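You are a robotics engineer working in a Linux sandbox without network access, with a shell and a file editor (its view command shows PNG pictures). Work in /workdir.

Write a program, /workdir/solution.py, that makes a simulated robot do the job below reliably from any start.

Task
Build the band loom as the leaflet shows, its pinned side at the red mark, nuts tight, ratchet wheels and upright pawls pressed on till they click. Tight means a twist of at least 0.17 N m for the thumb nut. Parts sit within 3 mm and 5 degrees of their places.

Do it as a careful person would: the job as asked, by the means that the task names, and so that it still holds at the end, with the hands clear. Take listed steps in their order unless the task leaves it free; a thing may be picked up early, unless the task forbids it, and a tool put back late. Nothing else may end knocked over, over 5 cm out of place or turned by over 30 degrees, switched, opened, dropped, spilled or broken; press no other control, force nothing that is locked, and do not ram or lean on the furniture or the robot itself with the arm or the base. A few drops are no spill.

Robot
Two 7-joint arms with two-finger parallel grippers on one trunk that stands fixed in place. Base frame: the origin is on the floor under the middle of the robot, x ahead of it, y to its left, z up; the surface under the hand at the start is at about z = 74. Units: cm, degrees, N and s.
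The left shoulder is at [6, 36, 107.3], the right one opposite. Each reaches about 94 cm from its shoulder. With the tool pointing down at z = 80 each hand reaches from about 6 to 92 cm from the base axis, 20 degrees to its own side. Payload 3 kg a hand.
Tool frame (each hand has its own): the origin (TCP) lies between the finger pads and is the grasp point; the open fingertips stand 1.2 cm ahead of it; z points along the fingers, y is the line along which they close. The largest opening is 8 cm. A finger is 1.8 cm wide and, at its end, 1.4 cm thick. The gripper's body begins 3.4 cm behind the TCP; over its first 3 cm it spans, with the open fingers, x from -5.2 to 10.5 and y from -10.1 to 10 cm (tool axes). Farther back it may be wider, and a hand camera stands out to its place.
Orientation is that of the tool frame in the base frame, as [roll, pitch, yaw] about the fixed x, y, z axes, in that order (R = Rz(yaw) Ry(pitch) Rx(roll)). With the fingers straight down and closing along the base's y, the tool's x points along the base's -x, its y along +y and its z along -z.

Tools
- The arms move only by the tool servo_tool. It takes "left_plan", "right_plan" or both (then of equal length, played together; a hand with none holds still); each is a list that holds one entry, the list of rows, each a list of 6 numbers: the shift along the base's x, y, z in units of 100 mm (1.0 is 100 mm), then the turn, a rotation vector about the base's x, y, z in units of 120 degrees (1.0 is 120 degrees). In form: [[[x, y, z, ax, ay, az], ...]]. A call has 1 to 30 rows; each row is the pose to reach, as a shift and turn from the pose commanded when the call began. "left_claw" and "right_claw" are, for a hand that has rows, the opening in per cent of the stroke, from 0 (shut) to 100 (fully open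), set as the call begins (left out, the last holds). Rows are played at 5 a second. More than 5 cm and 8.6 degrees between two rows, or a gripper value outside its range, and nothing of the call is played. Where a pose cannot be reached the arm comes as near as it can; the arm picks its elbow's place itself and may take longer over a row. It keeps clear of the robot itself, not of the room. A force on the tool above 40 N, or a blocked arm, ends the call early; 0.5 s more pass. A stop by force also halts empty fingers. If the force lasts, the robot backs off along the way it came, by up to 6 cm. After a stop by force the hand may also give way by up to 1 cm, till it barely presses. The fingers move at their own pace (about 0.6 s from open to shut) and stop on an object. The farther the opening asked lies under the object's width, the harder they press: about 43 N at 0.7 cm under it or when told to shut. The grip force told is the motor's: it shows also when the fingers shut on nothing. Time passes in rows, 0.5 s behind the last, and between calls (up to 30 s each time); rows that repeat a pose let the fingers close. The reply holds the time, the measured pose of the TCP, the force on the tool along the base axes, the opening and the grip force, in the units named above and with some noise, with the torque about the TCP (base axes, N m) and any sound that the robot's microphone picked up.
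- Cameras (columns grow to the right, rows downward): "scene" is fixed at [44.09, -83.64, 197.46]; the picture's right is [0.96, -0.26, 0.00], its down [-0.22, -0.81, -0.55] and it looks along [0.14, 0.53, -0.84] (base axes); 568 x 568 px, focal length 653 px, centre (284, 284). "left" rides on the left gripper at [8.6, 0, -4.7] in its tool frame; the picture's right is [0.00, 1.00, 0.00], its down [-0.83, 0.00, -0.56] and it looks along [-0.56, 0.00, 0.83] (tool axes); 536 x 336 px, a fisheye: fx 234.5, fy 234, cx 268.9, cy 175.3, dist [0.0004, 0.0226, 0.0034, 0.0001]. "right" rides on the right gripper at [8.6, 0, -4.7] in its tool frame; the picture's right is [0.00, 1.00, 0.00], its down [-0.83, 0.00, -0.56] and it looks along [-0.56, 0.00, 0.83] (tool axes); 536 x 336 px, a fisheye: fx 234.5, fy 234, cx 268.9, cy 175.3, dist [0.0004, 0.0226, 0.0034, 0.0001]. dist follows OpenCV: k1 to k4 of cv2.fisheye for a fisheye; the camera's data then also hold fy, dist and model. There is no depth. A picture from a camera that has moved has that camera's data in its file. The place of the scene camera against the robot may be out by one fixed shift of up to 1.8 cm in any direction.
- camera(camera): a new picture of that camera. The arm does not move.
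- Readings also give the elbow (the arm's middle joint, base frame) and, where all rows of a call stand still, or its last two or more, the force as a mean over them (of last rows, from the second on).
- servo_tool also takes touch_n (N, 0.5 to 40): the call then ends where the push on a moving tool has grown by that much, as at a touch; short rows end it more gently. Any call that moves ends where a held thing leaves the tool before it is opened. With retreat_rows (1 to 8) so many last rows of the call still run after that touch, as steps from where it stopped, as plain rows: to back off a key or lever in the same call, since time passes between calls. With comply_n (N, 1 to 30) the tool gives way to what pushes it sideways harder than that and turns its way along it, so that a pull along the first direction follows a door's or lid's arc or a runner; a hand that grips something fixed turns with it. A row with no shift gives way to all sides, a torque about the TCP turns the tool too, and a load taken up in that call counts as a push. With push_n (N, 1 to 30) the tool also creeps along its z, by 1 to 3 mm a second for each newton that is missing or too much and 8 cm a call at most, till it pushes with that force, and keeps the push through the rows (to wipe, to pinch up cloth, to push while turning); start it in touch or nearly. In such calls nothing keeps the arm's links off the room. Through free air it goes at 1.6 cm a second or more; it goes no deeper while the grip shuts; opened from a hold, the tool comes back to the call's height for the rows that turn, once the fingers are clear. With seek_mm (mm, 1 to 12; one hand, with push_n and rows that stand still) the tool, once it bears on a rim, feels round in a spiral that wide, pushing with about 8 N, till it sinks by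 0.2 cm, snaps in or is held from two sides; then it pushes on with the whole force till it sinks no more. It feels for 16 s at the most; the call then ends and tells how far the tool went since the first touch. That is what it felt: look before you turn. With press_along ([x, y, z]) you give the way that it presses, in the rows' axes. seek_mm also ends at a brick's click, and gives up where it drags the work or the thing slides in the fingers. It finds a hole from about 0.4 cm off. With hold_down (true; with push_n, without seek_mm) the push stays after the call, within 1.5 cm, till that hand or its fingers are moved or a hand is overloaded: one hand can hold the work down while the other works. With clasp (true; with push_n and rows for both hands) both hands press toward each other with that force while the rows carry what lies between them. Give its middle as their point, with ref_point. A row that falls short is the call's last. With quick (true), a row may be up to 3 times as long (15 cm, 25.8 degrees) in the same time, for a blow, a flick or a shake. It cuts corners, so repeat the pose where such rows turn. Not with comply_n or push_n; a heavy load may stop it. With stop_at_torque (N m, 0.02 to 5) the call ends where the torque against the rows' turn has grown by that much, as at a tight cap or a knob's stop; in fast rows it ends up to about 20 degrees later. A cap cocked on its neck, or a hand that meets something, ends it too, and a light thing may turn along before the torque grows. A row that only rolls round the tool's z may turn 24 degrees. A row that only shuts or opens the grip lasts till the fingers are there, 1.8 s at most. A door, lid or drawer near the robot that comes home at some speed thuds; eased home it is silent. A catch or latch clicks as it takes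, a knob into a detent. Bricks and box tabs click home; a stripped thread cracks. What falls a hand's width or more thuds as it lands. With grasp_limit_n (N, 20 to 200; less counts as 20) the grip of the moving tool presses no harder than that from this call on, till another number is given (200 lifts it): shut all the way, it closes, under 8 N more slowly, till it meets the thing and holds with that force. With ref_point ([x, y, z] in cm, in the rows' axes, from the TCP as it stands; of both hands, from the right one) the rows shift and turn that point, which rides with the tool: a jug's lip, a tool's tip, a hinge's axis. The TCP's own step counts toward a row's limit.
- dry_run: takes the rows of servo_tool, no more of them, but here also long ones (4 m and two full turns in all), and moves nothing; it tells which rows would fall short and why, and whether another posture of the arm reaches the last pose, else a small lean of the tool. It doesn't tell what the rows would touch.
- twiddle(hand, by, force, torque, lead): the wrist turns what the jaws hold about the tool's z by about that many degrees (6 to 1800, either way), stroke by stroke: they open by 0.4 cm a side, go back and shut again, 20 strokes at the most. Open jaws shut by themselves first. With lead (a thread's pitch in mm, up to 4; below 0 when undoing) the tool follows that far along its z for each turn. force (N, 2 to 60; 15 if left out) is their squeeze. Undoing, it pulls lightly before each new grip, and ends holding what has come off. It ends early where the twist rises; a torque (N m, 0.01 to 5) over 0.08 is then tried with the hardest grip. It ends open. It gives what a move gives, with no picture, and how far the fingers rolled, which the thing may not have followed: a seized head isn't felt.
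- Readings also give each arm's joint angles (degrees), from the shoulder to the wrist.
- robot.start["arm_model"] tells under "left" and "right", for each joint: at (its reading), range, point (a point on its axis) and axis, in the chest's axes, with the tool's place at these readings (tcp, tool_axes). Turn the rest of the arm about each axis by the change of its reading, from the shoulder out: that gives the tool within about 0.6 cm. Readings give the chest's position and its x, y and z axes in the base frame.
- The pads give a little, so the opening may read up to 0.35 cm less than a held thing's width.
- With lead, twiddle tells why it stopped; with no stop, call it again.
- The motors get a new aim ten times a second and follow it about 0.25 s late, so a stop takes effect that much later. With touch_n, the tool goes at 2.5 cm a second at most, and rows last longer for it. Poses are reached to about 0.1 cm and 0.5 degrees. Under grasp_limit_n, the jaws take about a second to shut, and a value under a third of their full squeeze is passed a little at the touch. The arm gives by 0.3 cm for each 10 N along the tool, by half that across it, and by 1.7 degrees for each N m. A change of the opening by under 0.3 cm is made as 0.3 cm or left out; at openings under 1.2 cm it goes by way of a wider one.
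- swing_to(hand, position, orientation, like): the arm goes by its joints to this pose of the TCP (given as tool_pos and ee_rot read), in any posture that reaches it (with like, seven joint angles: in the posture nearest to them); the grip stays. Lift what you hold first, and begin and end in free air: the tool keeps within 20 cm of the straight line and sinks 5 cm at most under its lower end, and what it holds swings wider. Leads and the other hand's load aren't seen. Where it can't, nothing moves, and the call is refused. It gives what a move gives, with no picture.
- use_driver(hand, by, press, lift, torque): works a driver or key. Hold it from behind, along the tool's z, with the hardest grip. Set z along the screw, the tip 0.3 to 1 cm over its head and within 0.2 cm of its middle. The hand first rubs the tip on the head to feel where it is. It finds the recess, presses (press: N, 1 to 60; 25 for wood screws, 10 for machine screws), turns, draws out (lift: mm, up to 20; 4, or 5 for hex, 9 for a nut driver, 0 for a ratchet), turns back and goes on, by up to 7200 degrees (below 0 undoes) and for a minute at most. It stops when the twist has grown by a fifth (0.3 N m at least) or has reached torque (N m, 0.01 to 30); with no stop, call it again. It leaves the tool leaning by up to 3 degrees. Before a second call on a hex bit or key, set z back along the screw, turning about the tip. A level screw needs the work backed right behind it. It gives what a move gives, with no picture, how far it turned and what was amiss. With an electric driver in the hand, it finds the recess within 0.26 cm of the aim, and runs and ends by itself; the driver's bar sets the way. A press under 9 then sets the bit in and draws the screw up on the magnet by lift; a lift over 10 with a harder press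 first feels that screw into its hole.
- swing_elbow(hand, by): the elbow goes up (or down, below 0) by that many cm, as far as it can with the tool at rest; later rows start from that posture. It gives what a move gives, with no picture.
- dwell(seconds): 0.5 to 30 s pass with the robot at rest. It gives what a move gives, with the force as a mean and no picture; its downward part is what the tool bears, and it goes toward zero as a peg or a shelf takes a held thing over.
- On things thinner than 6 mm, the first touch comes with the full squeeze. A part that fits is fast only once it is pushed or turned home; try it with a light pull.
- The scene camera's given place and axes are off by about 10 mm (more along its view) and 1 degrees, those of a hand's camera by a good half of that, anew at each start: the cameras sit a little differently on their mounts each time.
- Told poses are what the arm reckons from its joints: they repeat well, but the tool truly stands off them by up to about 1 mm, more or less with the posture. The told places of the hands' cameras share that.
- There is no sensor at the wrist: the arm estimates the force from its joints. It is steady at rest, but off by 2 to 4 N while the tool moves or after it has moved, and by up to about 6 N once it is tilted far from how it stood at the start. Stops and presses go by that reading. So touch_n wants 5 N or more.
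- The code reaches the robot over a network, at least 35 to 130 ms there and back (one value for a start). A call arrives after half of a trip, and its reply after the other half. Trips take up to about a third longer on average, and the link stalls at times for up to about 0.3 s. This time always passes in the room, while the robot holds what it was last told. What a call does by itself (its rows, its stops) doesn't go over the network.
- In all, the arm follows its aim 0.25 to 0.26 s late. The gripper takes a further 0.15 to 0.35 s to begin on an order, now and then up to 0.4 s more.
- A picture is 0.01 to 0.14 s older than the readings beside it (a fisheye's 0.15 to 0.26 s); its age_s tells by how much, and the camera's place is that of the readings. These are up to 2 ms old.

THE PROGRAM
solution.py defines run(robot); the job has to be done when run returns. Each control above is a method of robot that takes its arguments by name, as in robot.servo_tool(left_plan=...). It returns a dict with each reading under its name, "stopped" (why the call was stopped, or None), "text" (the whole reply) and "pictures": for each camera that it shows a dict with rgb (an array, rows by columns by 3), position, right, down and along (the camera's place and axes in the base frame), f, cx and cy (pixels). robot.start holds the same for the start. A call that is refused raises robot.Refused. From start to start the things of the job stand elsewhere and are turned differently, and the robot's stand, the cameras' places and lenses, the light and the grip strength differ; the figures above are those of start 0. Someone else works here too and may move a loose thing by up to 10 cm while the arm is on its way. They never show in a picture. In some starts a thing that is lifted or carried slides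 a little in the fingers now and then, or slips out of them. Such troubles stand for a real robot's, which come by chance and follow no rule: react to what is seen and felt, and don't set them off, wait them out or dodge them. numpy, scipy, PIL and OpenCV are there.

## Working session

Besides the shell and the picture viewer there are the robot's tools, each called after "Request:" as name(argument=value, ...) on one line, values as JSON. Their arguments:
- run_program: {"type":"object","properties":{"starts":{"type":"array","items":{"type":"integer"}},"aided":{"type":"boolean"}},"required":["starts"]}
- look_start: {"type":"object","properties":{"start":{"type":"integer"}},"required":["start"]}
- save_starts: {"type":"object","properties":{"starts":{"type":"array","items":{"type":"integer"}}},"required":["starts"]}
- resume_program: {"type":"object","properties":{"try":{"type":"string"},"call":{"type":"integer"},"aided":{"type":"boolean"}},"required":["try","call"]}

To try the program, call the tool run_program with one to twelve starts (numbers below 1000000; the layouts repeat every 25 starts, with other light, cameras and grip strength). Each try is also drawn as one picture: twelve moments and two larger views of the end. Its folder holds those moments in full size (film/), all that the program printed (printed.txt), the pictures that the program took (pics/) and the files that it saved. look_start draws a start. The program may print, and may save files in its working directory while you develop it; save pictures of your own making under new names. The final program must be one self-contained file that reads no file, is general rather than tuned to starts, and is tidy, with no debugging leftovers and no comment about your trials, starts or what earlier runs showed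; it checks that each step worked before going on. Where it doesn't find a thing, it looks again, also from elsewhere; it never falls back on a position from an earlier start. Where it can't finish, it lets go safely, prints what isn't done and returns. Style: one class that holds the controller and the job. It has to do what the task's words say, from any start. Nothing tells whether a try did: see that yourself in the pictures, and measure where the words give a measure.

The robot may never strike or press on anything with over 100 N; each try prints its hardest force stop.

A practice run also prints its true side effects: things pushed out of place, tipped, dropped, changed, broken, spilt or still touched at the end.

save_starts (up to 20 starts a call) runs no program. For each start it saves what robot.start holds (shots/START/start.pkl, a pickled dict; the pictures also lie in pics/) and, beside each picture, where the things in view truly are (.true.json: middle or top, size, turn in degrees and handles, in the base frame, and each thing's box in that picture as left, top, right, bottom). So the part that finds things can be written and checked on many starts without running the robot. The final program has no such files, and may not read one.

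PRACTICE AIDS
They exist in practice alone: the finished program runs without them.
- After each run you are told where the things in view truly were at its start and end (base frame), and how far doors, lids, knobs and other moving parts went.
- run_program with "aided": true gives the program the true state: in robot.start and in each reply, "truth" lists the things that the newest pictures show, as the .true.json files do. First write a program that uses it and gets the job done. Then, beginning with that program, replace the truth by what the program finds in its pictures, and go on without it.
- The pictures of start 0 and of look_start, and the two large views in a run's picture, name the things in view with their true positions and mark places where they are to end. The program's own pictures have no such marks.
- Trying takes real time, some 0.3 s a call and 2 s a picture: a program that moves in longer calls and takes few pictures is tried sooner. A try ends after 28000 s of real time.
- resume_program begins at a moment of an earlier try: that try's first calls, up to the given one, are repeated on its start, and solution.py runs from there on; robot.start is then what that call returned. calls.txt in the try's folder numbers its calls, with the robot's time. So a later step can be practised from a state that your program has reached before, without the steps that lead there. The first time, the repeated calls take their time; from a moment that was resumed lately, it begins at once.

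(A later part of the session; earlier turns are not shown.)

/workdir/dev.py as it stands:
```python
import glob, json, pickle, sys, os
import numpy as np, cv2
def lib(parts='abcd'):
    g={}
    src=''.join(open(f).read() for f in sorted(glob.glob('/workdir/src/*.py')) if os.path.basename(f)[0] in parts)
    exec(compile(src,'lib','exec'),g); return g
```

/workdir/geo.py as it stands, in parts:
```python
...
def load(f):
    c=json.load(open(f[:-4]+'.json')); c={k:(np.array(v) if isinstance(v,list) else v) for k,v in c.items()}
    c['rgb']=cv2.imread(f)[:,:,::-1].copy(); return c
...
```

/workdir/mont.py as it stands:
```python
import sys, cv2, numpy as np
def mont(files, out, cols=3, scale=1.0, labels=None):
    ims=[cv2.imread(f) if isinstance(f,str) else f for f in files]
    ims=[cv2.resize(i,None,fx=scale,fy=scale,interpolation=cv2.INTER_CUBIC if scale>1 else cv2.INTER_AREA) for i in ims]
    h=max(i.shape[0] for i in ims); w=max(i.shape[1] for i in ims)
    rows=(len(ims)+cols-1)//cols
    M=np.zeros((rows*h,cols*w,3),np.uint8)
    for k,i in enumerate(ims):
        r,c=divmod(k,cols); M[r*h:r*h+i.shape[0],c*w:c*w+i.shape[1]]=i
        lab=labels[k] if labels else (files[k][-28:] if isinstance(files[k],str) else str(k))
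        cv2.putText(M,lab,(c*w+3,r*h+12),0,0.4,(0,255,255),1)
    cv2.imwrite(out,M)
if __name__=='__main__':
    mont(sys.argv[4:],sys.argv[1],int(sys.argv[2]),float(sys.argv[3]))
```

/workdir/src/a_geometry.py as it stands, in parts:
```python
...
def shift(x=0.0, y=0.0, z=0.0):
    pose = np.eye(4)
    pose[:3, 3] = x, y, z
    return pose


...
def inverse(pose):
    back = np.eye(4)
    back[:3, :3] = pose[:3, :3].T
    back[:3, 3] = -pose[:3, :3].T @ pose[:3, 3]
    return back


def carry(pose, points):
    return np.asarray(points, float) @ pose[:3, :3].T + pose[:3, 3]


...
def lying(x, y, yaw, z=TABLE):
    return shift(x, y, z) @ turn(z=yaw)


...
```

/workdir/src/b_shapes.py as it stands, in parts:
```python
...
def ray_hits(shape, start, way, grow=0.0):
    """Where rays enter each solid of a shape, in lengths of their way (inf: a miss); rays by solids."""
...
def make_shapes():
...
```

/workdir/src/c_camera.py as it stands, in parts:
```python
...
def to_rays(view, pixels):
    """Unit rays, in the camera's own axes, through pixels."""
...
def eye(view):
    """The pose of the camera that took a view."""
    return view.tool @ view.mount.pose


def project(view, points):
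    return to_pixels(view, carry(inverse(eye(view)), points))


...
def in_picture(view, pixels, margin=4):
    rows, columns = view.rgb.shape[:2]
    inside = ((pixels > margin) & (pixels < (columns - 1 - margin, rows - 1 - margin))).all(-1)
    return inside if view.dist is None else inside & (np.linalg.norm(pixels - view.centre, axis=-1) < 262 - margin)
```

Request:
run_program(starts=[3,6,10,11,13,16,17,18,19,22])

```text
start 3: the program ran to its end; ended at 16 s after 13 calls; force stops 0; side effects: none; picture: runs/008_start3/film.png
truly, at the start (base frame, cm): loom base middle [76.3, -16.4, 80.5], turned -90.0 degrees; pinned side panel middle [81.6, 6.9, 79.3], turned 5.0 degrees; plain side panel middle [81.1, 13.4, 79.3], turned -175.0 degrees; end board middle [83.7, 33.8, 76.9], turned -107.0 degrees; end board middle [82.4, 29.3, 76.9], turned -107.0 degrees; rigid heddle middle [81.0, 24.5, 82.2], turned -107.0 degrees; warp beam middle [75.5, -40.8, 76.9], turned -85.0 degrees; guide roller middle [77.1, -52.7, 76.9], turned -85.0 degrees; top rail middle [60.2, -17.3, 74.6], turned -93.0 degrees; cloth beam middle [76.0, -46.7, 76.9], turned -85.0 degrees; guide roller middle [77.6, -57.6, 76.9], turned -85.0 degrees; top rail middle [66.2, -14.7, 74.6], turned -90.0 degrees; ratchet wheel middle [91.9, -33.9, 75.1], turned 65.0 degrees; pawl middle [63.1, 16.0, 74.6], turned -119.0 degrees; ratchet wheel middle [89.5, -52.8, 75.1], turned 105.0 degrees; pawl middle [61.1, 37.9, 74.6], turned 92.0 degrees
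truly, at the end (base frame, cm): loom base middle [76.3, -16.4, 80.5], turned -90.0 degrees; pinned side panel middle [81.6, 6.9, 79.3], turned 5.0 degrees; plain side panel middle [81.1, 13.4, 79.3], turned -175.0 degrees; end board middle [83.7, 33.8, 76.9], turned -107.0 degrees; end board middle [82.4, 29.3, 76.9], turned -107.0 degrees; rigid heddle middle [81.0, 24.5, 82.2], turned -107.0 degrees; warp beam middle [75.5, -40.8, 76.9], turned -85.0 degrees; guide roller middle [77.1, -52.7, 76.9], turned -85.0 degrees; top rail middle [60.2, -17.3, 74.6], turned -93.0 degrees; cloth beam middle [76.0, -46.7, 76.9], turned -85.0 degrees; guide roller middle [77.6, -57.6, 76.9], turned -85.0 degrees; top rail middle [66.2, -14.7, 74.6], turned -90.0 degrees; ratchet wheel middle [91.9, -33.9, 75.1], turned 65.0 degrees; pawl middle [63.1, 16.0, 74.6], turned -119.0 degrees; ratchet wheel middle [89.5, -52.8, 75.1], turned 105.0 degrees; pawl middle [61.1, 37.9, 74.6], turned 92.0 degrees

start 6: the program ran to its end; ended at 16 s after 13 calls; force stops 0; side effects: none; picture: runs/008_start6/film.png
truly, at the start (base frame, cm): loom base middle [75.8, -14.7, 80.5], turned -91.0 degrees; pinned side panel middle [71.2, 6.2, 79.3], turned -1.0 degrees; plain side panel middle [71.3, 12.7, 79.3], turned 179.0 degrees; end board middle [78.7, 33.9, 76.9], turned -118.0 degrees; end board middle [76.5, 29.8, 76.9], turned -118.0 degrees; rigid heddle middle [74.2, 25.3, 82.2], turned -118.0 degrees; warp beam middle [69.9, -39.7, 76.9], turned -97.0 degrees; guide roller middle [69.1, -51.7, 76.9], turned -97.0 degrees; top rail middle [57.0, -15.0, 74.6], turned -90.0 degrees; cloth beam middle [69.2, -45.7, 76.9], turned -97.0 degrees;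 guide roller middle [68.5, -56.7, 76.9], turned -97.0 degrees; top rail middle [62.9, -17.5, 74.6], turned -91.0 degrees; ratchet wheel middle [83.6, -37.5, 75.1], turned -174.0 degrees; pawl middle [55.7, 22.1, 74.6], turned -154.0 degrees; ratchet wheel middle [81.4, -47.5, 75.1], turned 24.0 degrees; pawl middle [56.9, 28.2, 74.6], turned 67.0 degrees
truly, at the end (base frame, cm): loom base middle [75.8, -14.7, 80.5], turned -91.0 degrees; pinned side panel middle [71.2, 6.2, 79.3], turned -1.0 degrees; plain side panel middle [71.3, 12.7, 79.3], turned 179.0 degrees; end board middle [78.7, 33.9, 76.9], turned -118.0 degrees; end board middle [76.5, 29.8, 76.9], turned -118.0 degrees; rigid heddle middle [74.2, 25.3, 82.2], turned -118.0 degrees; warp beam middle [69.9, -39.7, 76.9], turned -97.0 degrees; guide roller middle [69.1, -51.7, 76.9], turned -97.0 degrees; top rail middle [57.0, -15.0, 74.6], turned -90.0 degrees; cloth beam middle [69.2, -45.7, 76.9], turned -97.0 degrees; guide roller middle [68.5, -56.7, 76.9], turned -97.0 degrees; top rail middle [62.9, -17.5, 74.6], turned -91.0 degrees; ratchet wheel middle [83.6, -37.5, 75.1], turned -174.0 degrees; pawl middle [55.7, 22.1, 74.6], turned -154.0 degrees; ratchet wheel middle [81.4, -47.5, 75.1], turned 24.0 degrees; pawl middle [56.9, 28.2, 74.6], turned 67.0 degrees

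start 10: the program ran to its end; ended at 17 s after 13 calls; force stops 0; side effects: none; picture: runs/008_start10/film.png
truly, at the start (base frame, cm): loom base middle [79.9, -10.1, 80.5], turned -83.0 degrees; pinned side panel middle [78.4, 12.1, 79.3], turned -1.0 degrees; plain side panel middle [78.5, 18.6, 79.3], turned 179.0 degrees; end board middle [74.7, 38.8, 76.9], turned -88.0 degrees; end board middle [74.9, 34.1, 76.9], turned -88.0 degrees; rigid heddle middle [75.1, 29.1, 82.2], turned -88.0 degrees; warp beam middle [74.0, -34.8, 76.9], turned -98.0 degrees; guide roller middle [72.9, -46.7, 76.9], turned -98.0 degrees; top rail middle [61.6, -5.1, 74.6], turned -87.0 degrees; cloth beam middle [73.1, -40.7, 76.9], turned -98.0 degrees; guide roller middle [72.2, -51.7, 76.9], turned -98.0 degrees; top rail middle [67.6, -11.2, 74.6], turned -88.0 degrees; ratchet wheel middle [87.2, -34.9, 75.1], turned 124.0 degrees; pawl middle [63.1, 27.0, 74.6], turned 56.0 degrees; ratchet wheel middle [89.7, -51.3, 75.1], turned -28.0 degrees; pawl middle [63.9, 37.2, 74.6], turned -15.0 degrees
truly, at the end (base frame, cm): loom base middle [79.9, -10.1, 80.5], turned -83.0 degrees; pinned side panel middle [78.4, 12.1, 79.3], turned -1.0 degrees; plain side panel middle [78.5, 18.6, 79.3], turned 179.0 degrees; end board middle [74.7, 38.8, 76.9], turned -88.0 degrees; end board middle [74.9, 34.1, 76.9], turned -88.0 degrees; rigid heddle middle [75.1, 29.1, 82.2], turned -88.0 degrees; warp beam middle [74.0, -34.8, 76.9], turned -98.0 degrees; guide roller middle [72.9, -46.7, 76.9], turned -98.0 degrees; top rail middle [61.6, -5.1, 74.6], turned -87.0 degrees; cloth beam middle [73.1, -40.7, 76.9], turned -98.0 degrees; guide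 roller middle [72.2, -51.7, 76.9], turned -98.0 degrees; top rail middle [67.6, -11.2, 74.6], turned -88.0 degrees; ratchet wheel middle [87.2, -34.9, 75.1], turned 124.0 degrees; pawl middle [63.1, 27.0, 74.6], turned 56.0 degrees; ratchet wheel middle [89.7, -51.3, 75.1], turned -28.0 degrees; pawl middle [63.9, 37.2, 74.6], turned -15.0 degrees

start 11: the program ran to its end; ended at 16 s after 13 calls; force stops 0; side effects: none; picture: runs/008_start11/film.png
truly, at the start (base frame, cm): loom base middle [72.8, -5.9, 80.5], turned 93.0 degrees; pinned side panel middle [72.9, 17.7, 79.3], turned 1.0 degrees; plain side panel middle [72.8, 24.2, 79.3], turned -179.0 degrees; end board middle [81.1, 41.3, 76.9], turned -114.0 degrees; end board middle [79.2, 37.0, 76.9], turned -114.0 degrees; rigid heddle middle [77.1, 32.5, 82.2], turned -114.0 degrees; warp beam middle [69.2, -26.9, 76.9], turned -89.0 degrees; guide roller middle [70.0, -38.9, 76.9], turned -89.0 degrees; top rail middle [55.6, -7.8, 74.6], turned -88.0 degrees; cloth beam middle [69.3, -32.9, 76.9], turned -89.0 degrees; guide roller middle [70.0, -43.9, 76.9], turned -89.0 degrees; top rail middle [60.4, -2.9, 74.6], turned -87.0 degrees; ratchet wheel middle [89.8, -19.7, 75.1], turned -73.0 degrees; pawl middle [62.9, 35.9, 74.6], turned -54.0 degrees; ratchet wheel middle [92.3, -37.5, 75.1], turned -48.0 degrees; pawl middle [63.2, 48.1, 74.6], turned 10.0 degrees
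truly, at the end (base frame, cm): loom base middle [72.8, -5.9, 80.5], turned 93.0 degrees; pinned side panel middle [72.9, 17.7, 79.3], turned 1.0 degrees; plain side panel middle [72.8, 24.2, 79.3], turned -179.0 degrees; end board middle [81.1, 41.3, 76.9], turned -114.0 degrees; end board middle [79.2, 37.0, 76.9], turned -114.0 degrees; rigid heddle middle [77.1, 32.5, 82.2], turned -114.0 degrees; warp beam middle [69.2, -26.9, 76.9], turned -89.0 degrees; guide roller middle [70.0, -38.9, 76.9], turned -89.0 degrees; top rail middle [55.6, -7.8, 74.6], turned -88.0 degrees; cloth beam middle [69.3, -32.9, 76.9], turned -89.0 degrees; guide roller middle [70.0, -43.9, 76.9], turned -89.0 degrees; top rail middle [60.4, -2.9, 74.6], turned -87.0 degrees; ratchet wheel middle [89.8, -19.7, 75.1], turned -73.0 degrees; pawl middle [62.9, 35.9, 74.6], turned -54.0 degrees; ratchet wheel middle [92.3, -37.5, 75.1], turned -48.0 degrees; pawl middle [63.2, 48.1, 74.6], turned 10.0 degrees

start 13: the program ran to its end; ended at 16 s after 13 calls; force stops 0; side effects: none; picture: runs/008_start13/film.png
truly, at the start (base frame, cm): loom base middle [80.3, -9.4, 80.5], turned -95.0 degrees; pinned side panel middle [70.0, 12.0, 79.3], turned 0.0 degrees; plain side panel middle [70.0, 18.5, 79.3], turned 180.0 degrees; end board middle [79.2, 34.2, 76.9], turned -88.0 degrees; end board middle [79.4, 29.5, 76.9], turned -88.0 degrees; rigid heddle middle [79.6, 24.5, 82.2], turned -88.0 degrees; warp beam middle [70.2, -32.1, 76.9], turned -105.0 degrees; guide roller middle [67.8, -43.9, 76.9], turned -105.0 degrees; top rail middle [56.8, -12.1, 74.6], turned -91.0 degrees; cloth beam middle [68.7, -37.9, 76.9], turned -105.0 degrees; guide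 roller middle [66.5, -48.7, 76.9], turned -105.0 degrees; top rail middle [66.7, -8.5, 74.6], turned 94.0 degrees; ratchet wheel middle [87.2, -33.9, 75.1], turned 146.0 degrees; pawl middle [61.3, 26.1, 74.6], turned -152.0 degrees; ratchet wheel middle [88.9, -44.9, 75.1], turned 77.0 degrees; pawl middle [69.1, 37.7, 74.6], turned -179.0 degrees
truly, at the end (base frame, cm): loom base middle [80.3, -9.4, 80.5], turned -95.0 degrees; pinned side panel middle [70.0, 12.0, 79.3], turned 0.0 degrees; plain side panel middle [70.0, 18.5, 79.3], turned 180.0 degrees; end board middle [79.2, 34.2, 76.9], turned -88.0 degrees; end board middle [79.4, 29.5, 76.9], turned -88.0 degrees; rigid heddle middle [79.6, 24.5, 82.2], turned -88.0 degrees; warp beam middle [70.2, -32.1, 76.9], turned -105.0 degrees; guide roller middle [67.8, -43.9, 76.9], turned -105.0 degrees; top rail middle [56.8, -12.1, 74.6], turned -91.0 degrees; cloth beam middle [68.7, -37.9, 76.9], turned -105.0 degrees; guide roller middle [66.5, -48.7, 76.9], turned -105.0 degrees; top rail middle [66.7, -8.5, 74.6], turned 94.0 degrees; ratchet wheel middle [87.2, -33.9, 75.1], turned 146.0 degrees; pawl middle [61.3, 26.1, 74.6], turned -152.0 degrees; ratchet wheel middle [88.9, -44.9, 75.1], turned 77.0 degrees; pawl middle [69.1, 37.7, 74.6], turned -179.0 degrees

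start 16: the program ran to its end; ended at 16 s after 13 calls; force stops 0; side effects: none; picture: runs/008_start16/film.png
truly, at the start (base frame, cm): loom base middle [83.4, -4.9, 80.5], turned -91.0 degrees; pinned side panel middle [67.8, 15.2, 79.3], turned 0.0 degrees; plain side panel middle [67.8, 21.8, 79.3], turned -180.0 degrees; end board middle [74.8, 41.6, 76.9], turned -79.0 degrees; end board middle [75.7, 37.0, 76.9], turned -79.0 degrees; rigid heddle middle [76.7, 32.1, 82.2], turned -79.0 degrees; warp beam middle [71.4, -26.3, 76.9], turned -88.0 degrees; guide roller middle [72.4, -38.3, 76.9], turned -88.0 degrees; top rail middle [55.5, -7.3, 74.6], turned -94.0 degrees; cloth beam middle [71.6, -32.3, 76.9], turned -88.0 degrees; guide roller middle [72.5, -43.3, 76.9], turned -88.0 degrees; top rail middle [62.1, -5.0, 74.6], turned -85.0 degrees; ratchet wheel middle [86.4, -36.3, 75.1], turned -13.0 degrees; pawl middle [58.7, 32.5, 74.6], turned 14.0 degrees; ratchet wheel middle [77.6, -51.8, 75.1], turned -150.0 degrees; pawl middle [65.2, 37.0, 74.6], turned 110.0 degrees
truly, at the end (base frame, cm): loom base middle [83.4, -4.9, 80.5], turned -91.0 degrees; pinned side panel middle [67.8, 15.2, 79.3], turned 0.0 degrees; plain side panel middle [67.8, 21.8, 79.3], turned -180.0 degrees; end board middle [74.8, 41.6, 76.9], turned -79.0 degrees; end board middle [75.7, 37.0, 76.9], turned -79.0 degrees; rigid heddle middle [76.7, 32.1, 82.2], turned -79.0 degrees; warp beam middle [71.4, -26.3, 76.9], turned -88.0 degrees; guide roller middle [72.4, -38.3, 76.9], turned -88.0 degrees; top rail middle [55.5, -7.3, 74.6], turned -94.0 degrees; cloth beam middle [71.6, -32.3, 76.9], turned -88.0 degrees; guide roller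 middle [72.5, -43.3, 76.9], turned -88.0 degrees; top rail middle [62.1, -5.0, 74.6], turned -85.0 degrees; ratchet wheel middle [86.4, -36.3, 75.1], turned -13.0 degrees; pawl middle [58.7, 32.5, 74.6], turned 14.0 degrees; ratchet wheel middle [77.6, -51.8, 75.1], turned -150.0 degrees; pawl middle [65.2, 37.0, 74.6], turned 110.0 degrees

start 17: the program ran to its end; ended at 16 s after 13 calls; force stops 0; side effects: none; picture: runs/008_start17/film.png
truly, at the start (base frame, cm): loom base middle [78.5, -10.2, 80.5], turned -93.0 degrees; pinned side panel middle [73.8, 12.1, 79.3], turned 7.0 degrees; plain side panel middle [73.0, 18.6, 79.3], turned -173.0 degrees; end board middle [68.7, 37.9, 76.9], turned -60.0 degrees; end board middle [71.0, 33.8, 76.9], turned -60.0 degrees; rigid heddle middle [73.5, 29.5, 82.2], turned -60.0 degrees; warp beam middle [69.3, -33.3, 76.9], turned -67.0 degrees; guide roller middle [74.5, -44.1, 76.9], turned -67.0 degrees; top rail middle [55.3, -4.6, 74.6], turned -91.0 degrees; cloth beam middle [71.6, -38.8, 76.9], turned -67.0 degrees; guide roller middle [76.5, -48.7, 76.9], turned -67.0 degrees; top rail middle [64.9, -8.9, 74.6], turned -99.0 degrees; ratchet wheel middle [87.6, -37.7, 75.1], turned -27.0 degrees; pawl middle [58.7, 25.7, 74.6], turned -99.0 degrees; ratchet wheel middle [87.4, -47.7, 75.1], turned 62.0 degrees; pawl middle [57.3, 32.8, 74.6], turned 13.0 degrees
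truly, at the end (base frame, cm): loom base middle [78.5, -10.2, 80.5], turned -93.0 degrees; pinned side panel middle [73.8, 12.1, 79.3], turned 7.0 degrees; plain side panel middle [73.0, 18.6, 79.3], turned -173.0 degrees; end board middle [68.7, 37.9, 76.9], turned -60.0 degrees; end board middle [71.0, 33.8, 76.9], turned -60.0 degrees; rigid heddle middle [73.5, 29.5, 82.2], turned -60.0 degrees; warp beam middle [69.3, -33.3, 76.9], turned -67.0 degrees; guide roller middle [74.5, -44.1, 76.9], turned -67.0 degrees; top rail middle [55.3, -4.6, 74.6], turned -91.0 degrees; cloth beam middle [71.6, -38.8, 76.9], turned -67.0 degrees; guide roller middle [76.5, -48.7, 76.9], turned -67.0 degrees; top rail middle [64.9, -8.9, 74.6], turned -99.0 degrees; ratchet wheel middle [87.6, -37.7, 75.1], turned -27.0 degrees; pawl middle [58.7, 25.7, 74.6], turned -99.0 degrees; ratchet wheel middle [87.4, -47.7, 75.1], turned 62.0 degrees; pawl middle [57.3, 32.8, 74.6], turned 13.0 degrees

start 18: the program ran to its end; ended at 14 s after 13 calls; force stops 0; side effects: none; picture: runs/008_start18/film.png
truly, at the start (base frame, cm): loom base middle [82.5, 5.9, 80.5], turned -86.0 degrees; pinned side panel middle [70.0, 27.0, 79.3], turned 0.0 degrees; plain side panel middle [70.0, 33.5, 79.3], turned 180.0 degrees; end board middle [83.4, 50.0, 76.9], turned -77.0 degrees; end board middle [84.4, 45.4, 76.9], turned -77.0 degrees; rigid heddle middle [85.5, 40.6, 82.2], turned -77.0 degrees; warp beam middle [69.3, -17.8, 76.9], turned -93.0 degrees; guide roller middle [69.4, -29.8, 76.9], turned -93.0 degrees; top rail middle [57.4, 5.7, 74.6], turned -99.0 degrees; cloth beam middle [69.0, -23.8, 76.9], turned -93.0 degrees; guide roller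 middle [69.2, -34.8, 76.9], turned -93.0 degrees; top rail middle [67.8, 2.8, 74.6], turned -82.0 degrees; ratchet wheel middle [80.5, -16.3, 75.1], turned 80.0 degrees; pawl middle [74.5, 43.8, 74.6], turned 172.0 degrees; ratchet wheel middle [87.4, -21.4, 75.1], turned -92.0 degrees; pawl middle [57.0, 48.0, 74.6], turned -26.0 degrees
truly, at the end (base frame, cm): loom base middle [82.5, 5.9, 80.5], turned -86.0 degrees; pinned side panel middle [70.0, 27.0, 79.3], turned 0.0 degrees; plain side panel middle [70.0, 33.5, 79.3], turned 180.0 degrees; end board middle [83.4, 50.0, 76.9], turned -77.0 degrees; end board middle [84.4, 45.4, 76.9], turned -77.0 degrees; rigid heddle middle [85.5, 40.6, 82.2], turned -77.0 degrees; warp beam middle [69.3, -17.8, 76.9], turned -93.0 degrees; guide roller middle [69.4, -29.8, 76.9], turned -93.0 degrees; top rail middle [57.4, 5.7, 74.6], turned -99.0 degrees; cloth beam middle [69.0, -23.8, 76.9], turned -93.0 degrees; guide roller middle [69.2, -34.8, 76.9], turned -93.0 degrees; top rail middle [67.8, 2.8, 74.6], turned -82.0 degrees; ratchet wheel middle [80.5, -16.3, 75.1], turned 80.0 degrees; pawl middle [74.5, 43.8, 74.6], turned 172.0 degrees; ratchet wheel middle [87.4, -21.4, 75.1], turned -92.0 degrees; pawl middle [57.0, 48.0, 74.6], turned -26.0 degrees

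start 19: the program ran to its end; ended at 16 s after 13 calls; force stops 0; side effects: none; picture: runs/008_start19/film.png
truly, at the start (base frame, cm): loom base middle [78.9, -9.5, 80.5], turned -61.0 degrees; pinned side panel middle [70.0, 12.0, 79.3], turned 0.0 degrees; plain side panel middle [70.0, 18.5, 79.3], turned 180.0 degrees; end board middle [76.6, 38.4, 76.9], turned -78.0 degrees; end board middle [77.6, 33.8, 76.9], turned -78.0 degrees; rigid heddle middle [78.6, 28.9, 82.2], turned -78.0 degrees; warp beam middle [68.4, -32.5, 76.9], turned -90.0 degrees; guide roller middle [69.0, -44.5, 76.9], turned -90.0 degrees; top rail middle [58.4, -9.6, 74.6], turned -92.0 degrees; cloth beam middle [68.4, -38.5, 76.9], turned -90.0 degrees; guide roller middle [69.0, -49.5, 76.9], turned -90.0 degrees; top rail middle [53.6, -11.0, 74.6], turned 93.0 degrees; ratchet wheel middle [91.5, -31.8, 75.1], turned -101.0 degrees; pawl middle [63.4, 31.7, 74.6], turned -76.0 degrees; ratchet wheel middle [81.7, -47.1, 75.1], turned -55.0 degrees; pawl middle [57.0, 41.9, 74.6], turned 37.0 degrees
truly, at the end (base frame, cm): loom base middle [78.9, -9.5, 80.5], turned -61.0 degrees; pinned side panel middle [70.0, 12.0, 79.3], turned 0.0 degrees; plain side panel middle [70.0, 18.5, 79.3], turned 180.0 degrees; end board middle [76.6, 38.4, 76.9], turned -78.0 degrees; end board middle [77.6, 33.8, 76.9], turned -78.0 degrees; rigid heddle middle [78.6, 28.9, 82.2], turned -78.0 degrees; warp beam middle [68.4, -32.5, 76.9], turned -90.0 degrees; guide roller middle [69.0, -44.5, 76.9], turned -90.0 degrees; top rail middle [58.4, -9.6, 74.6], turned -92.0 degrees; cloth beam middle [68.4, -38.5, 76.9], turned -90.0 degrees; guide roller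 middle [69.0, -49.5, 76.9], turned -90.0 degrees; top rail middle [53.6, -11.0, 74.6], turned 93.0 degrees; ratchet wheel middle [91.5, -31.8, 75.1], turned -101.0 degrees; pawl middle [63.4, 31.7, 74.6], turned -76.0 degrees; ratchet wheel middle [81.7, -47.1, 75.1], turned -55.0 degrees; pawl middle [57.0, 41.9, 74.6], turned 37.0 degrees

start 22: the program ran to its end; ended at 16 s after 13 calls; force stops 0; side effects: none; picture: runs/008_start22/film.png
truly, at the start (base frame, cm): loom base middle [78.6, -15.1, 80.5], turned -117.0 degrees; pinned side panel middle [71.6, 6.9, 79.3], turned 0.0 degrees; plain side panel middle [71.6, 13.4, 79.3], turned 180.0 degrees; end board middle [87.1, 31.0, 76.9], turned -128.0 degrees; end board middle [84.2, 27.3, 76.9], turned -128.0 degrees; rigid heddle middle [81.1, 23.4, 82.2], turned -128.0 degrees; warp beam middle [68.8, -37.4, 76.9], turned -92.0 degrees; guide roller middle [69.1, -49.4, 76.9], turned -92.0 degrees; top rail middle [57.1, -15.0, 74.6], turned -91.0 degrees; cloth beam middle [68.6, -43.3, 76.9], turned -92.0 degrees; guide roller middle [68.9, -54.4, 76.9], turned -92.0 degrees; top rail middle [61.6, -15.0, 74.6], turned -90.0 degrees; ratchet wheel middle [84.2, -42.8, 75.1], turned 111.0 degrees; pawl middle [68.3, 20.9, 74.6], turned -93.0 degrees; ratchet wheel middle [83.6, -51.1, 75.1], turned 179.0 degrees; pawl middle [67.9, 32.0, 74.6], turned -82.0 degrees
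truly, at the end (base frame, cm): loom base middle [78.6, -15.1, 80.5], turned -117.0 degrees; pinned side panel middle [71.6, 6.9, 79.3], turned 0.0 degrees; plain side panel middle [71.6, 13.4, 79.3], turned 180.0 degrees; end board middle [87.1, 31.0, 76.9], turned -128.0 degrees; end board middle [84.2, 27.3, 76.9], turned -128.0 degrees; rigid heddle middle [81.1, 23.4, 82.2], turned -128.0 degrees; warp beam middle [68.8, -37.4, 76.9], turned -92.0 degrees; guide roller middle [69.1, -49.4, 76.9], turned -92.0 degrees; top rail middle [57.1, -15.0, 74.6], turned -91.0 degrees; cloth beam middle [68.6, -43.3, 76.9], turned -92.0 degrees; guide roller middle [68.9, -54.4, 76.9], turned -92.0 degrees; top rail middle [61.6, -15.0, 74.6], turned -90.0 degrees; ratchet wheel middle [84.2, -42.8, 75.1], turned 111.0 degrees; pawl middle [68.3, 20.9, 74.6], turned -93.0 degrees; ratchet wheel middle [83.6, -51.1, 75.1], turned 179.0 degrees; pawl middle [67.9, 32.0, 74.6], turned -82.0 degrees
```

```bash
cd /workdir; ls runs; python3 mont.py v/a.png 4 0.8 runs/007_start1/pics/*[1-9]*_{left,right}.png runs/008_start17/pics/*[1-9]*_{left,right}.png
```

```text
003_start0
004_start0
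005_start0
006_start0
007_start0
007_start1
007_start2
008_start10
008_start11
008_start13
008_start16
008_start17
008_start18
008_start19
008_start22
008_start3
008_start6
```

View /workdir/v/a.png

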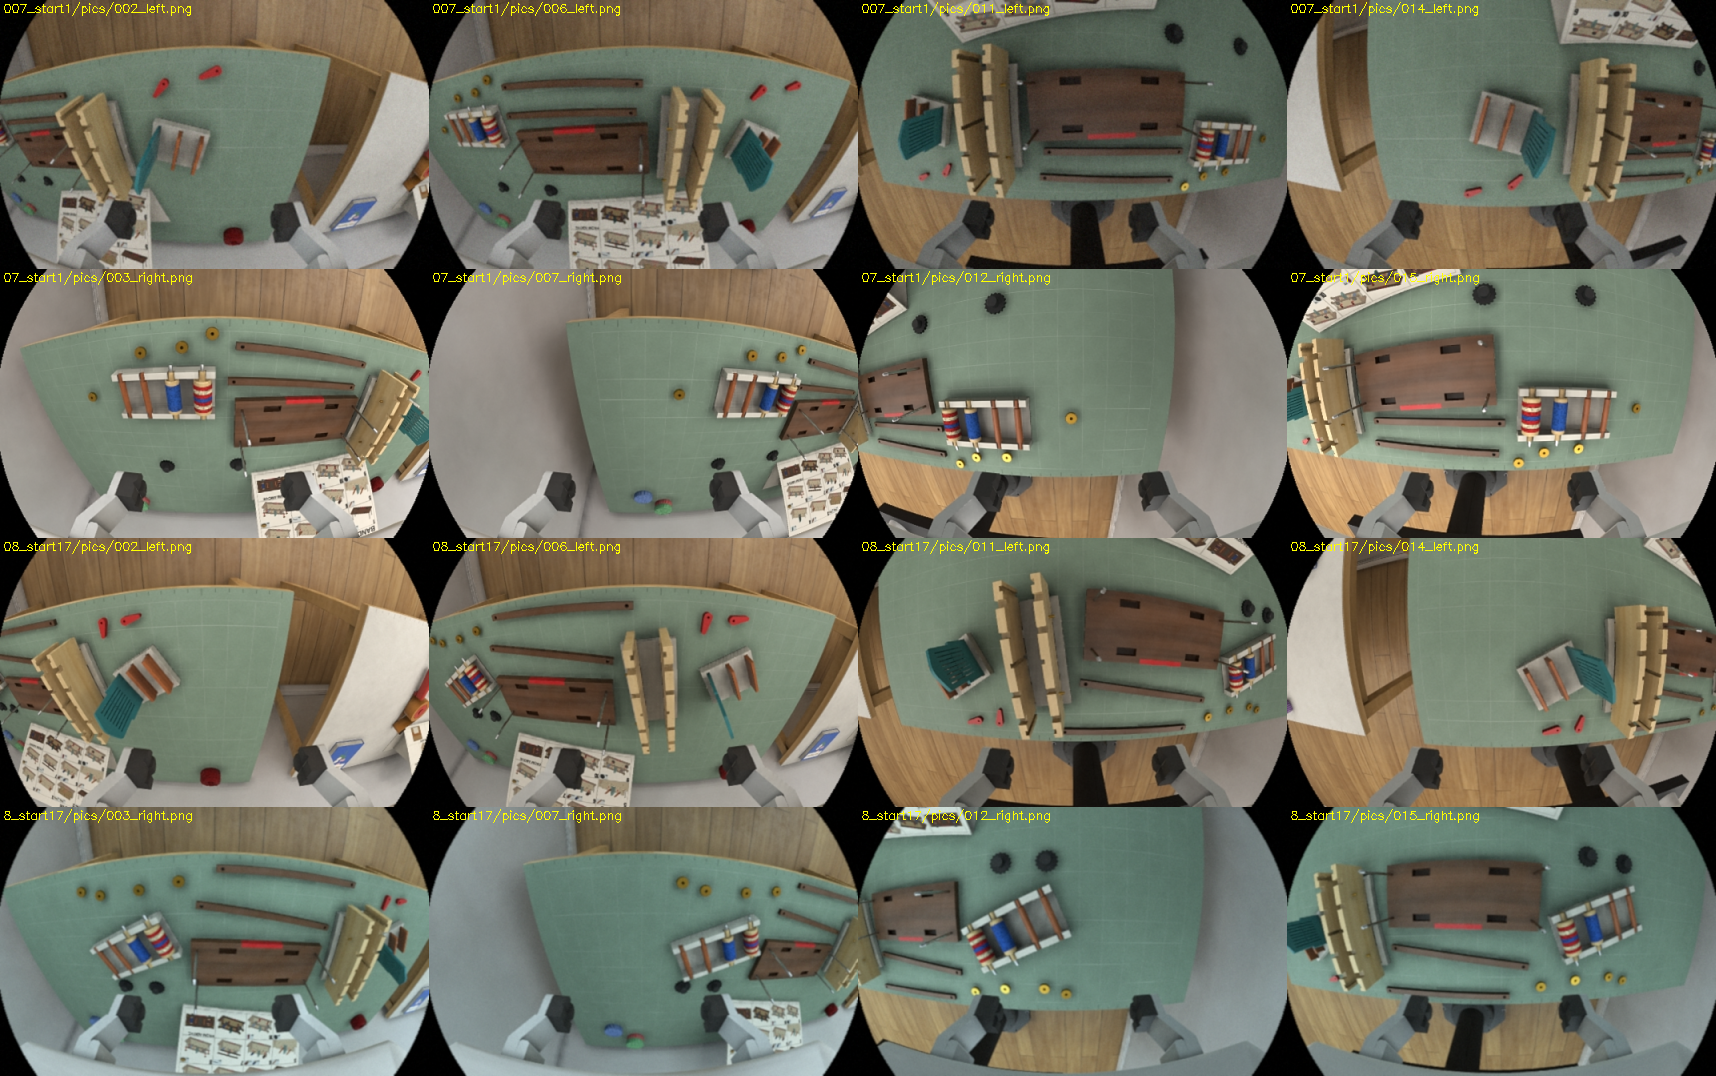

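```bash
cd /workdir; cat > data.py <<'E'
import dev,pickle,json,glob,time,sys
from mont import mont
import numpy as np
NAMES={'loom base':'base','pinned side panel':'pinned','plain side panel':'plain','end board':'board','rigid heddle':'heddle','warp beam':'warp','cloth beam':'cloth','guide roller':'roller','top rail':'rail','ratchet wheel':'wheel','pawl':'pawl'}
G=dev.lib('abcdef'); globals().update(G)
def convert(t):
    k=NAMES[t['name']]; x,y,z=t['centre']; yaw=t['yaw']
    if k=='pinned': p=lying(x,y,yaw,75.8)@shift(0,.55,0)
    elif k=='plain': p=lying(x,y,yaw,75.8)
    elif k in('board','heddle'): p=lying(x,y,yaw,74.4)
    elif k in('warp','cloth'): p=lying(x,y,yaw,76.95)@shift(0,.75,0)
    elif k=='roller': p=lying(x,y,yaw,76.95)
    elif k=='pawl': p=lying(x,y,yaw+90)@shift(-1.37,0,0)
    else: p=lying(x,y,yaw)
    return k,p
def truth(s):
    T={}
    for c in ('scene','left','right'):
        for t in json.load(open(f'/workdir/shots/{s%25}/pics/000_{c}.true.json'))['things']: T[(t['name'],tuple(t['centre']))]=t
    return [convert(t) for t in T.values()]
def survey(s):
    f=glob.glob(f'/workdir/runs/00[78]_start{s}/views.pkl')[0]; V=pickle.load(open(f,'rb'))
    for v in V: v.image=v.rgb.astype(np.float32)
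    return V
STARTS=[0,1,2,3,6,10,11,13,16,17,18,19,22]
E
cat > t7.py <<'E'
from data import *
import matplotlib; 
S=make_shapes()
E
python3 -c "import matplotlib; print(matplotlib.__version__)"; cat > t7.py <<'E'
from data import *
S=make_shapes()
out={}
for s in STARTS:
    T=[(S[k],p,k) for k,p in truth(s)]
    for v in survey(s):
        X,Y=np.meshgrid(np.arange(58,95,1.),np.arange(-65,65,1.)); P=np.stack([X,Y,0*X+74],-1).reshape(-1,3)
        px=project(v,P); ok=in_picture(v,px); c=v.rgb[px[ok,1].astype(int),px[ok,0].astype(int)].astype(float)+1
        g=np.log(c[:,1]/c[:,0]); tab=np.median(c[(g>np.percentile(g,50))&(g<np.percentile(g,90))],0)
        out.setdefault('table_raw',[]).append(tab[None])
        gy,gx=np.mgrid[5:250:2,5:530:2]; pix=np.stack([gx,gy],-1).reshape(-1,2); pix=pix[in_picture(v,pix)]
        E=eye(v); way=to_rays(v,pix)@E[:3,:3].T
        best=np.full(len(pix),np.inf); lab=np.full(len(pix),'',object); core=np.zeros(len(pix),bool)
        for sh,p,k in T:
            b=inverse(p); st=carry(b,E[:3,3]); w=way@b[:3,:3].T
            bounds = Record(middle=(sh.low + sh.high)[None] / 2, half=(sh.high - sh.low)[None] / 2, axis=np.array([-1]))
            n=np.flatnonzero(ray_hits(bounds,st,w,.1)[:,0]<50)
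            if not len(n): continue
            h=ray_hits(sh,st,w[n]); t=h.min(1); m=t<best[n]; 
            best[n[m]]=t[m]; lab[n[m]]=[k+':'+x for x in sh.stuff[h.argmin(1)[m]]]
        im=np.zeros((336,536),np.uint8); names=sorted(set(lab)-{''})
        for i,nm in enumerate(names):
            im[:]=0; q=pix[lab==nm]; im[q[:,1],q[:,0]]=1; m=cv2.erode(im[1::2,1::2],np.ones((3,3),np.uint8))>0
            cc=v.rgb[1::2,1::2][m].astype(float)+1
            if len(cc): out.setdefault(nm,[]).append(cc/tab)
for k,a in sorted(out.items()):
    a=np.concatenate(a); f=np.stack([np.log(a[:,0]/a[:,1]),np.log(a[:,2]/a[:,1]),np.log(a.max(1))],1)
    print('%-14s'%k,len(a),' '.join(str(np.percentile(f[:,i],[5,25,50,75,95]).round(2)) for i in range(3)))
E
python3 t7.py
```

```text
base:brown     148375 [0.3  0.38 0.43 0.46 0.5 ] [-0.19 -0.14 -0.1  -0.05  0.01] [-0.51 -0.25 -0.16 -0.07  0.08]
base:dull      2 [-0.   -0.    0.    0.01  0.01] [0.   0.01 0.02 0.02 0.03] [-0.16 -0.14 -0.11 -0.08 -0.06]
base:red       1848 [0.13 0.73 1.22 1.46 1.64] [-0.11 -0.01  0.06  0.12  0.16] [-0.28  0.02  0.26  0.45  0.55]
board:orange   5581 [0.18 0.37 0.52 0.6  0.66] [-0.34 -0.25 -0.16 -0.05  0.06] [-0.59 -0.33 -0.09  0.13  0.3 ]
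cloth:blue     4403 [-0.59 -0.51 -0.46 -0.34  0.19] [0.06 0.73 0.77 0.79 0.83] [-0.41 -0.05  0.12  0.23  0.33]
cloth:pale     1072 [-0.22  0.18  0.27  0.29  0.33] [-0.26 -0.18 -0.12  0.06  0.67] [-0.37  0.01  0.23  0.45  0.59]
heddle:teal    22650 [-0.73 -0.58 -0.49 -0.36  0.08] [0.04 0.09 0.12 0.14 0.17] [-0.79 -0.57 -0.42 -0.27  0.04]
pawl:red       1925 [0.16 0.82 1.13 1.36 1.56] [-0.03  0.05  0.11  0.13  0.15] [-0.3   0.16  0.37  0.46  0.56]
pinned:pale    46722 [0.24 0.27 0.3  0.32 0.37] [-0.32 -0.25 -0.22 -0.15 -0.09] [-0.19  0.07  0.18  0.4   0.67]
plain:pale     48292 [0.22 0.27 0.29 0.33 0.39] [-0.35 -0.26 -0.22 -0.16 -0.08] [-0.22  0.05  0.2   0.4   0.65]
rail:brown     23817 [0.02 0.22 0.34 0.41 0.47] [-0.19 -0.11 -0.05  0.    0.03] [-0.85 -0.26 -0.13 -0.02  0.13]
roller:orange  3393 [0.18 0.41 0.57 0.64 0.68] [-0.36 -0.27 -0.18 -0.07  0.05] [-0.26 -0.05  0.1   0.2   0.32]
table_raw      104 [-0.21 -0.14 -0.12 -0.1  -0.05] [-0.23 -0.2  -0.14 -0.12 -0.09] [4.53 4.69 4.8  4.86 5.01]
warp:blue      75 [-0.35 -0.03  1.26  1.54  1.67] [0.19 0.3  0.53 0.74 0.8 ] [-0.22  0.    0.16  0.26  0.34]
warp:pale      1645 [0.16 0.27 0.3  0.37 1.47] [-0.26 -0.19 -0.15 -0.05  0.08] [-0.26  0.1   0.31  0.49  0.63]
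warp:red       308 [-0.14  0.23  0.33  1.08  1.6 ] [-0.18 -0.08 -0.05  0.15  0.77] [-0.23  0.13  0.38  0.52  0.65]
wheel:black    5011 [-0.01  0.06  0.12  0.15  0.19] [-0.01  0.04  0.1   0.13  0.16] [-1.49 -1.2  -0.98 -0.81 -0.17]Traceback (most recent call last):
  File "<string>", line 1, in <module>
    import matplotlib; print(matplotlib.__version__)
    ^^^^^^^^^^^^^^^^^
ModuleNotFoundError: No module named 'matplotlib'
```

```bash
cd /workdir; cat > t8.py <<'E'
from data import *
for s in STARTS[:7]:
    o=[]
    for v in survey(s):
        X,Y=np.meshgrid(np.arange(58,95,1.),np.arange(-65,65,1.)); P=np.stack([X,Y,0*X+74],-1).reshape(-1,3)
        px=project(v,P); ok=in_picture(v,px); c=v.rgb[px[ok,1].astype(int),px[ok,0].astype(int)].astype(float)+1
        g=np.log(c[:,1]/c[:,0]); tab=np.median(c[(g>np.percentile(g,50))&(g<np.percentile(g,90))],0)
        o.append((v.hand[0],tab.astype(int).tolist()))
    print(s,sorted(o,key=lambda a:a[0]))
V=survey(1)
for v,pts in ((V[1],[(265,81),(226,98),(175,104),(116,159),(200,130),(190,180)]),(V[7],[(289,243),(321,230),(364,225),(436,174),(350,153),(380,185)]),(V[0],[(235,145),(230,120),(150,130)]),(V[5],[(266,186),(186,236)])):
    tab=np.median(v.rgb[100:130,470:480].reshape(-1,3),0)
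    for x,y in pts:
        c=v.rgb[y-3:y+4,x-3:x+4].reshape(-1,3).astype(float); print((x,y),np.percentile(c,60,axis=0))
    print()
E
python3 t8.py
```

```text
0 [('l', [137, 159, 144]), ('l', [130, 151, 136]), ('l', [144, 167, 150]), ('l', [146, 168, 153]), ('r', [118, 146, 133]), ('r', [127, 156, 142]), ('r', [107, 132, 121]), ('r', [115, 142, 129])]
1 [('l', [101, 117, 102]), ('l', [96, 111, 97]), ('l', [85, 99, 86]), ('l', [100, 115, 101]), ('r', [121, 137, 119]), ('r', [121, 137, 118]), ('r', [120, 136, 118]), ('r', [124, 141, 122])]
2 [('l', [85, 102, 92]), ('l', [83, 99, 89]), ('l', [92, 109, 99]), ('l', [87, 103, 93]), ('r', [99, 113, 97]), ('r', [99, 114, 98]), ('r', [95, 108, 94]), ('r', [96, 110, 95])]
3 [('l', [117, 133, 119]), ('l', [114, 129, 115]), ('l', [129, 146, 129]), ('l', [110, 125, 112]), ('r', [119, 137, 123]), ('r', [102, 116, 105]), ('r', [113, 129, 118]), ('r', [116, 133, 121])]
6 [('l', [105, 110, 88]), ('l', [97, 102, 81]), ('l', [103, 108, 87]), ('l', [103, 108, 87]), ('r', [91, 100, 81]), ('r', [100, 110, 90]), ('r', [90, 98, 80]), ('r', [93, 102, 83])]
10 [('l', [109, 127, 111]), ('l', [110, 127, 111]), ('l', [109, 126, 110]), ('l', [119, 137, 120]), ('r', [106, 125, 109]), ('r', [108, 127, 111]), ('r', [95, 111, 97]), ('r', [101, 119, 104])]
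11 [('l', [104, 116, 101]), ('l', [89, 98, 86]), ('l', [88, 97, 85]), ('l', [110, 122, 107]), ('r', [79, 90, 81]), ('r', [81, 92, 82]), ('r', [82, 92, 83]), ('r', [82, 93, 84])]
(265, 81) [139. 105.  40.]
(226, 98) [126.8  95.8  35. ]
(175, 104) [124.  93.  33.]
(116, 159) [122.  94.  35.]
(200, 130) [214.8 208.  192. ]
(190, 180) [135.6 105.   94.8]

(289, 243) [255.  207.8  87.8]
(321, 230) [254.  204.   85.8]
(364, 225) [255.  230.8 100. ]
(436, 174) [149.8 116.   46.8]
(350, 153) [200. 194. 181.]
(380, 185) [133.  124.8 115.6]

(235, 145) [ 99. 114.  99.]
(230, 120) [109.8 127.8 110. ]
(150, 130) [81.  92.  80.8]

(266, 186) [189. 145.  57.]
(186, 236) [255.  252.  125.8]
```

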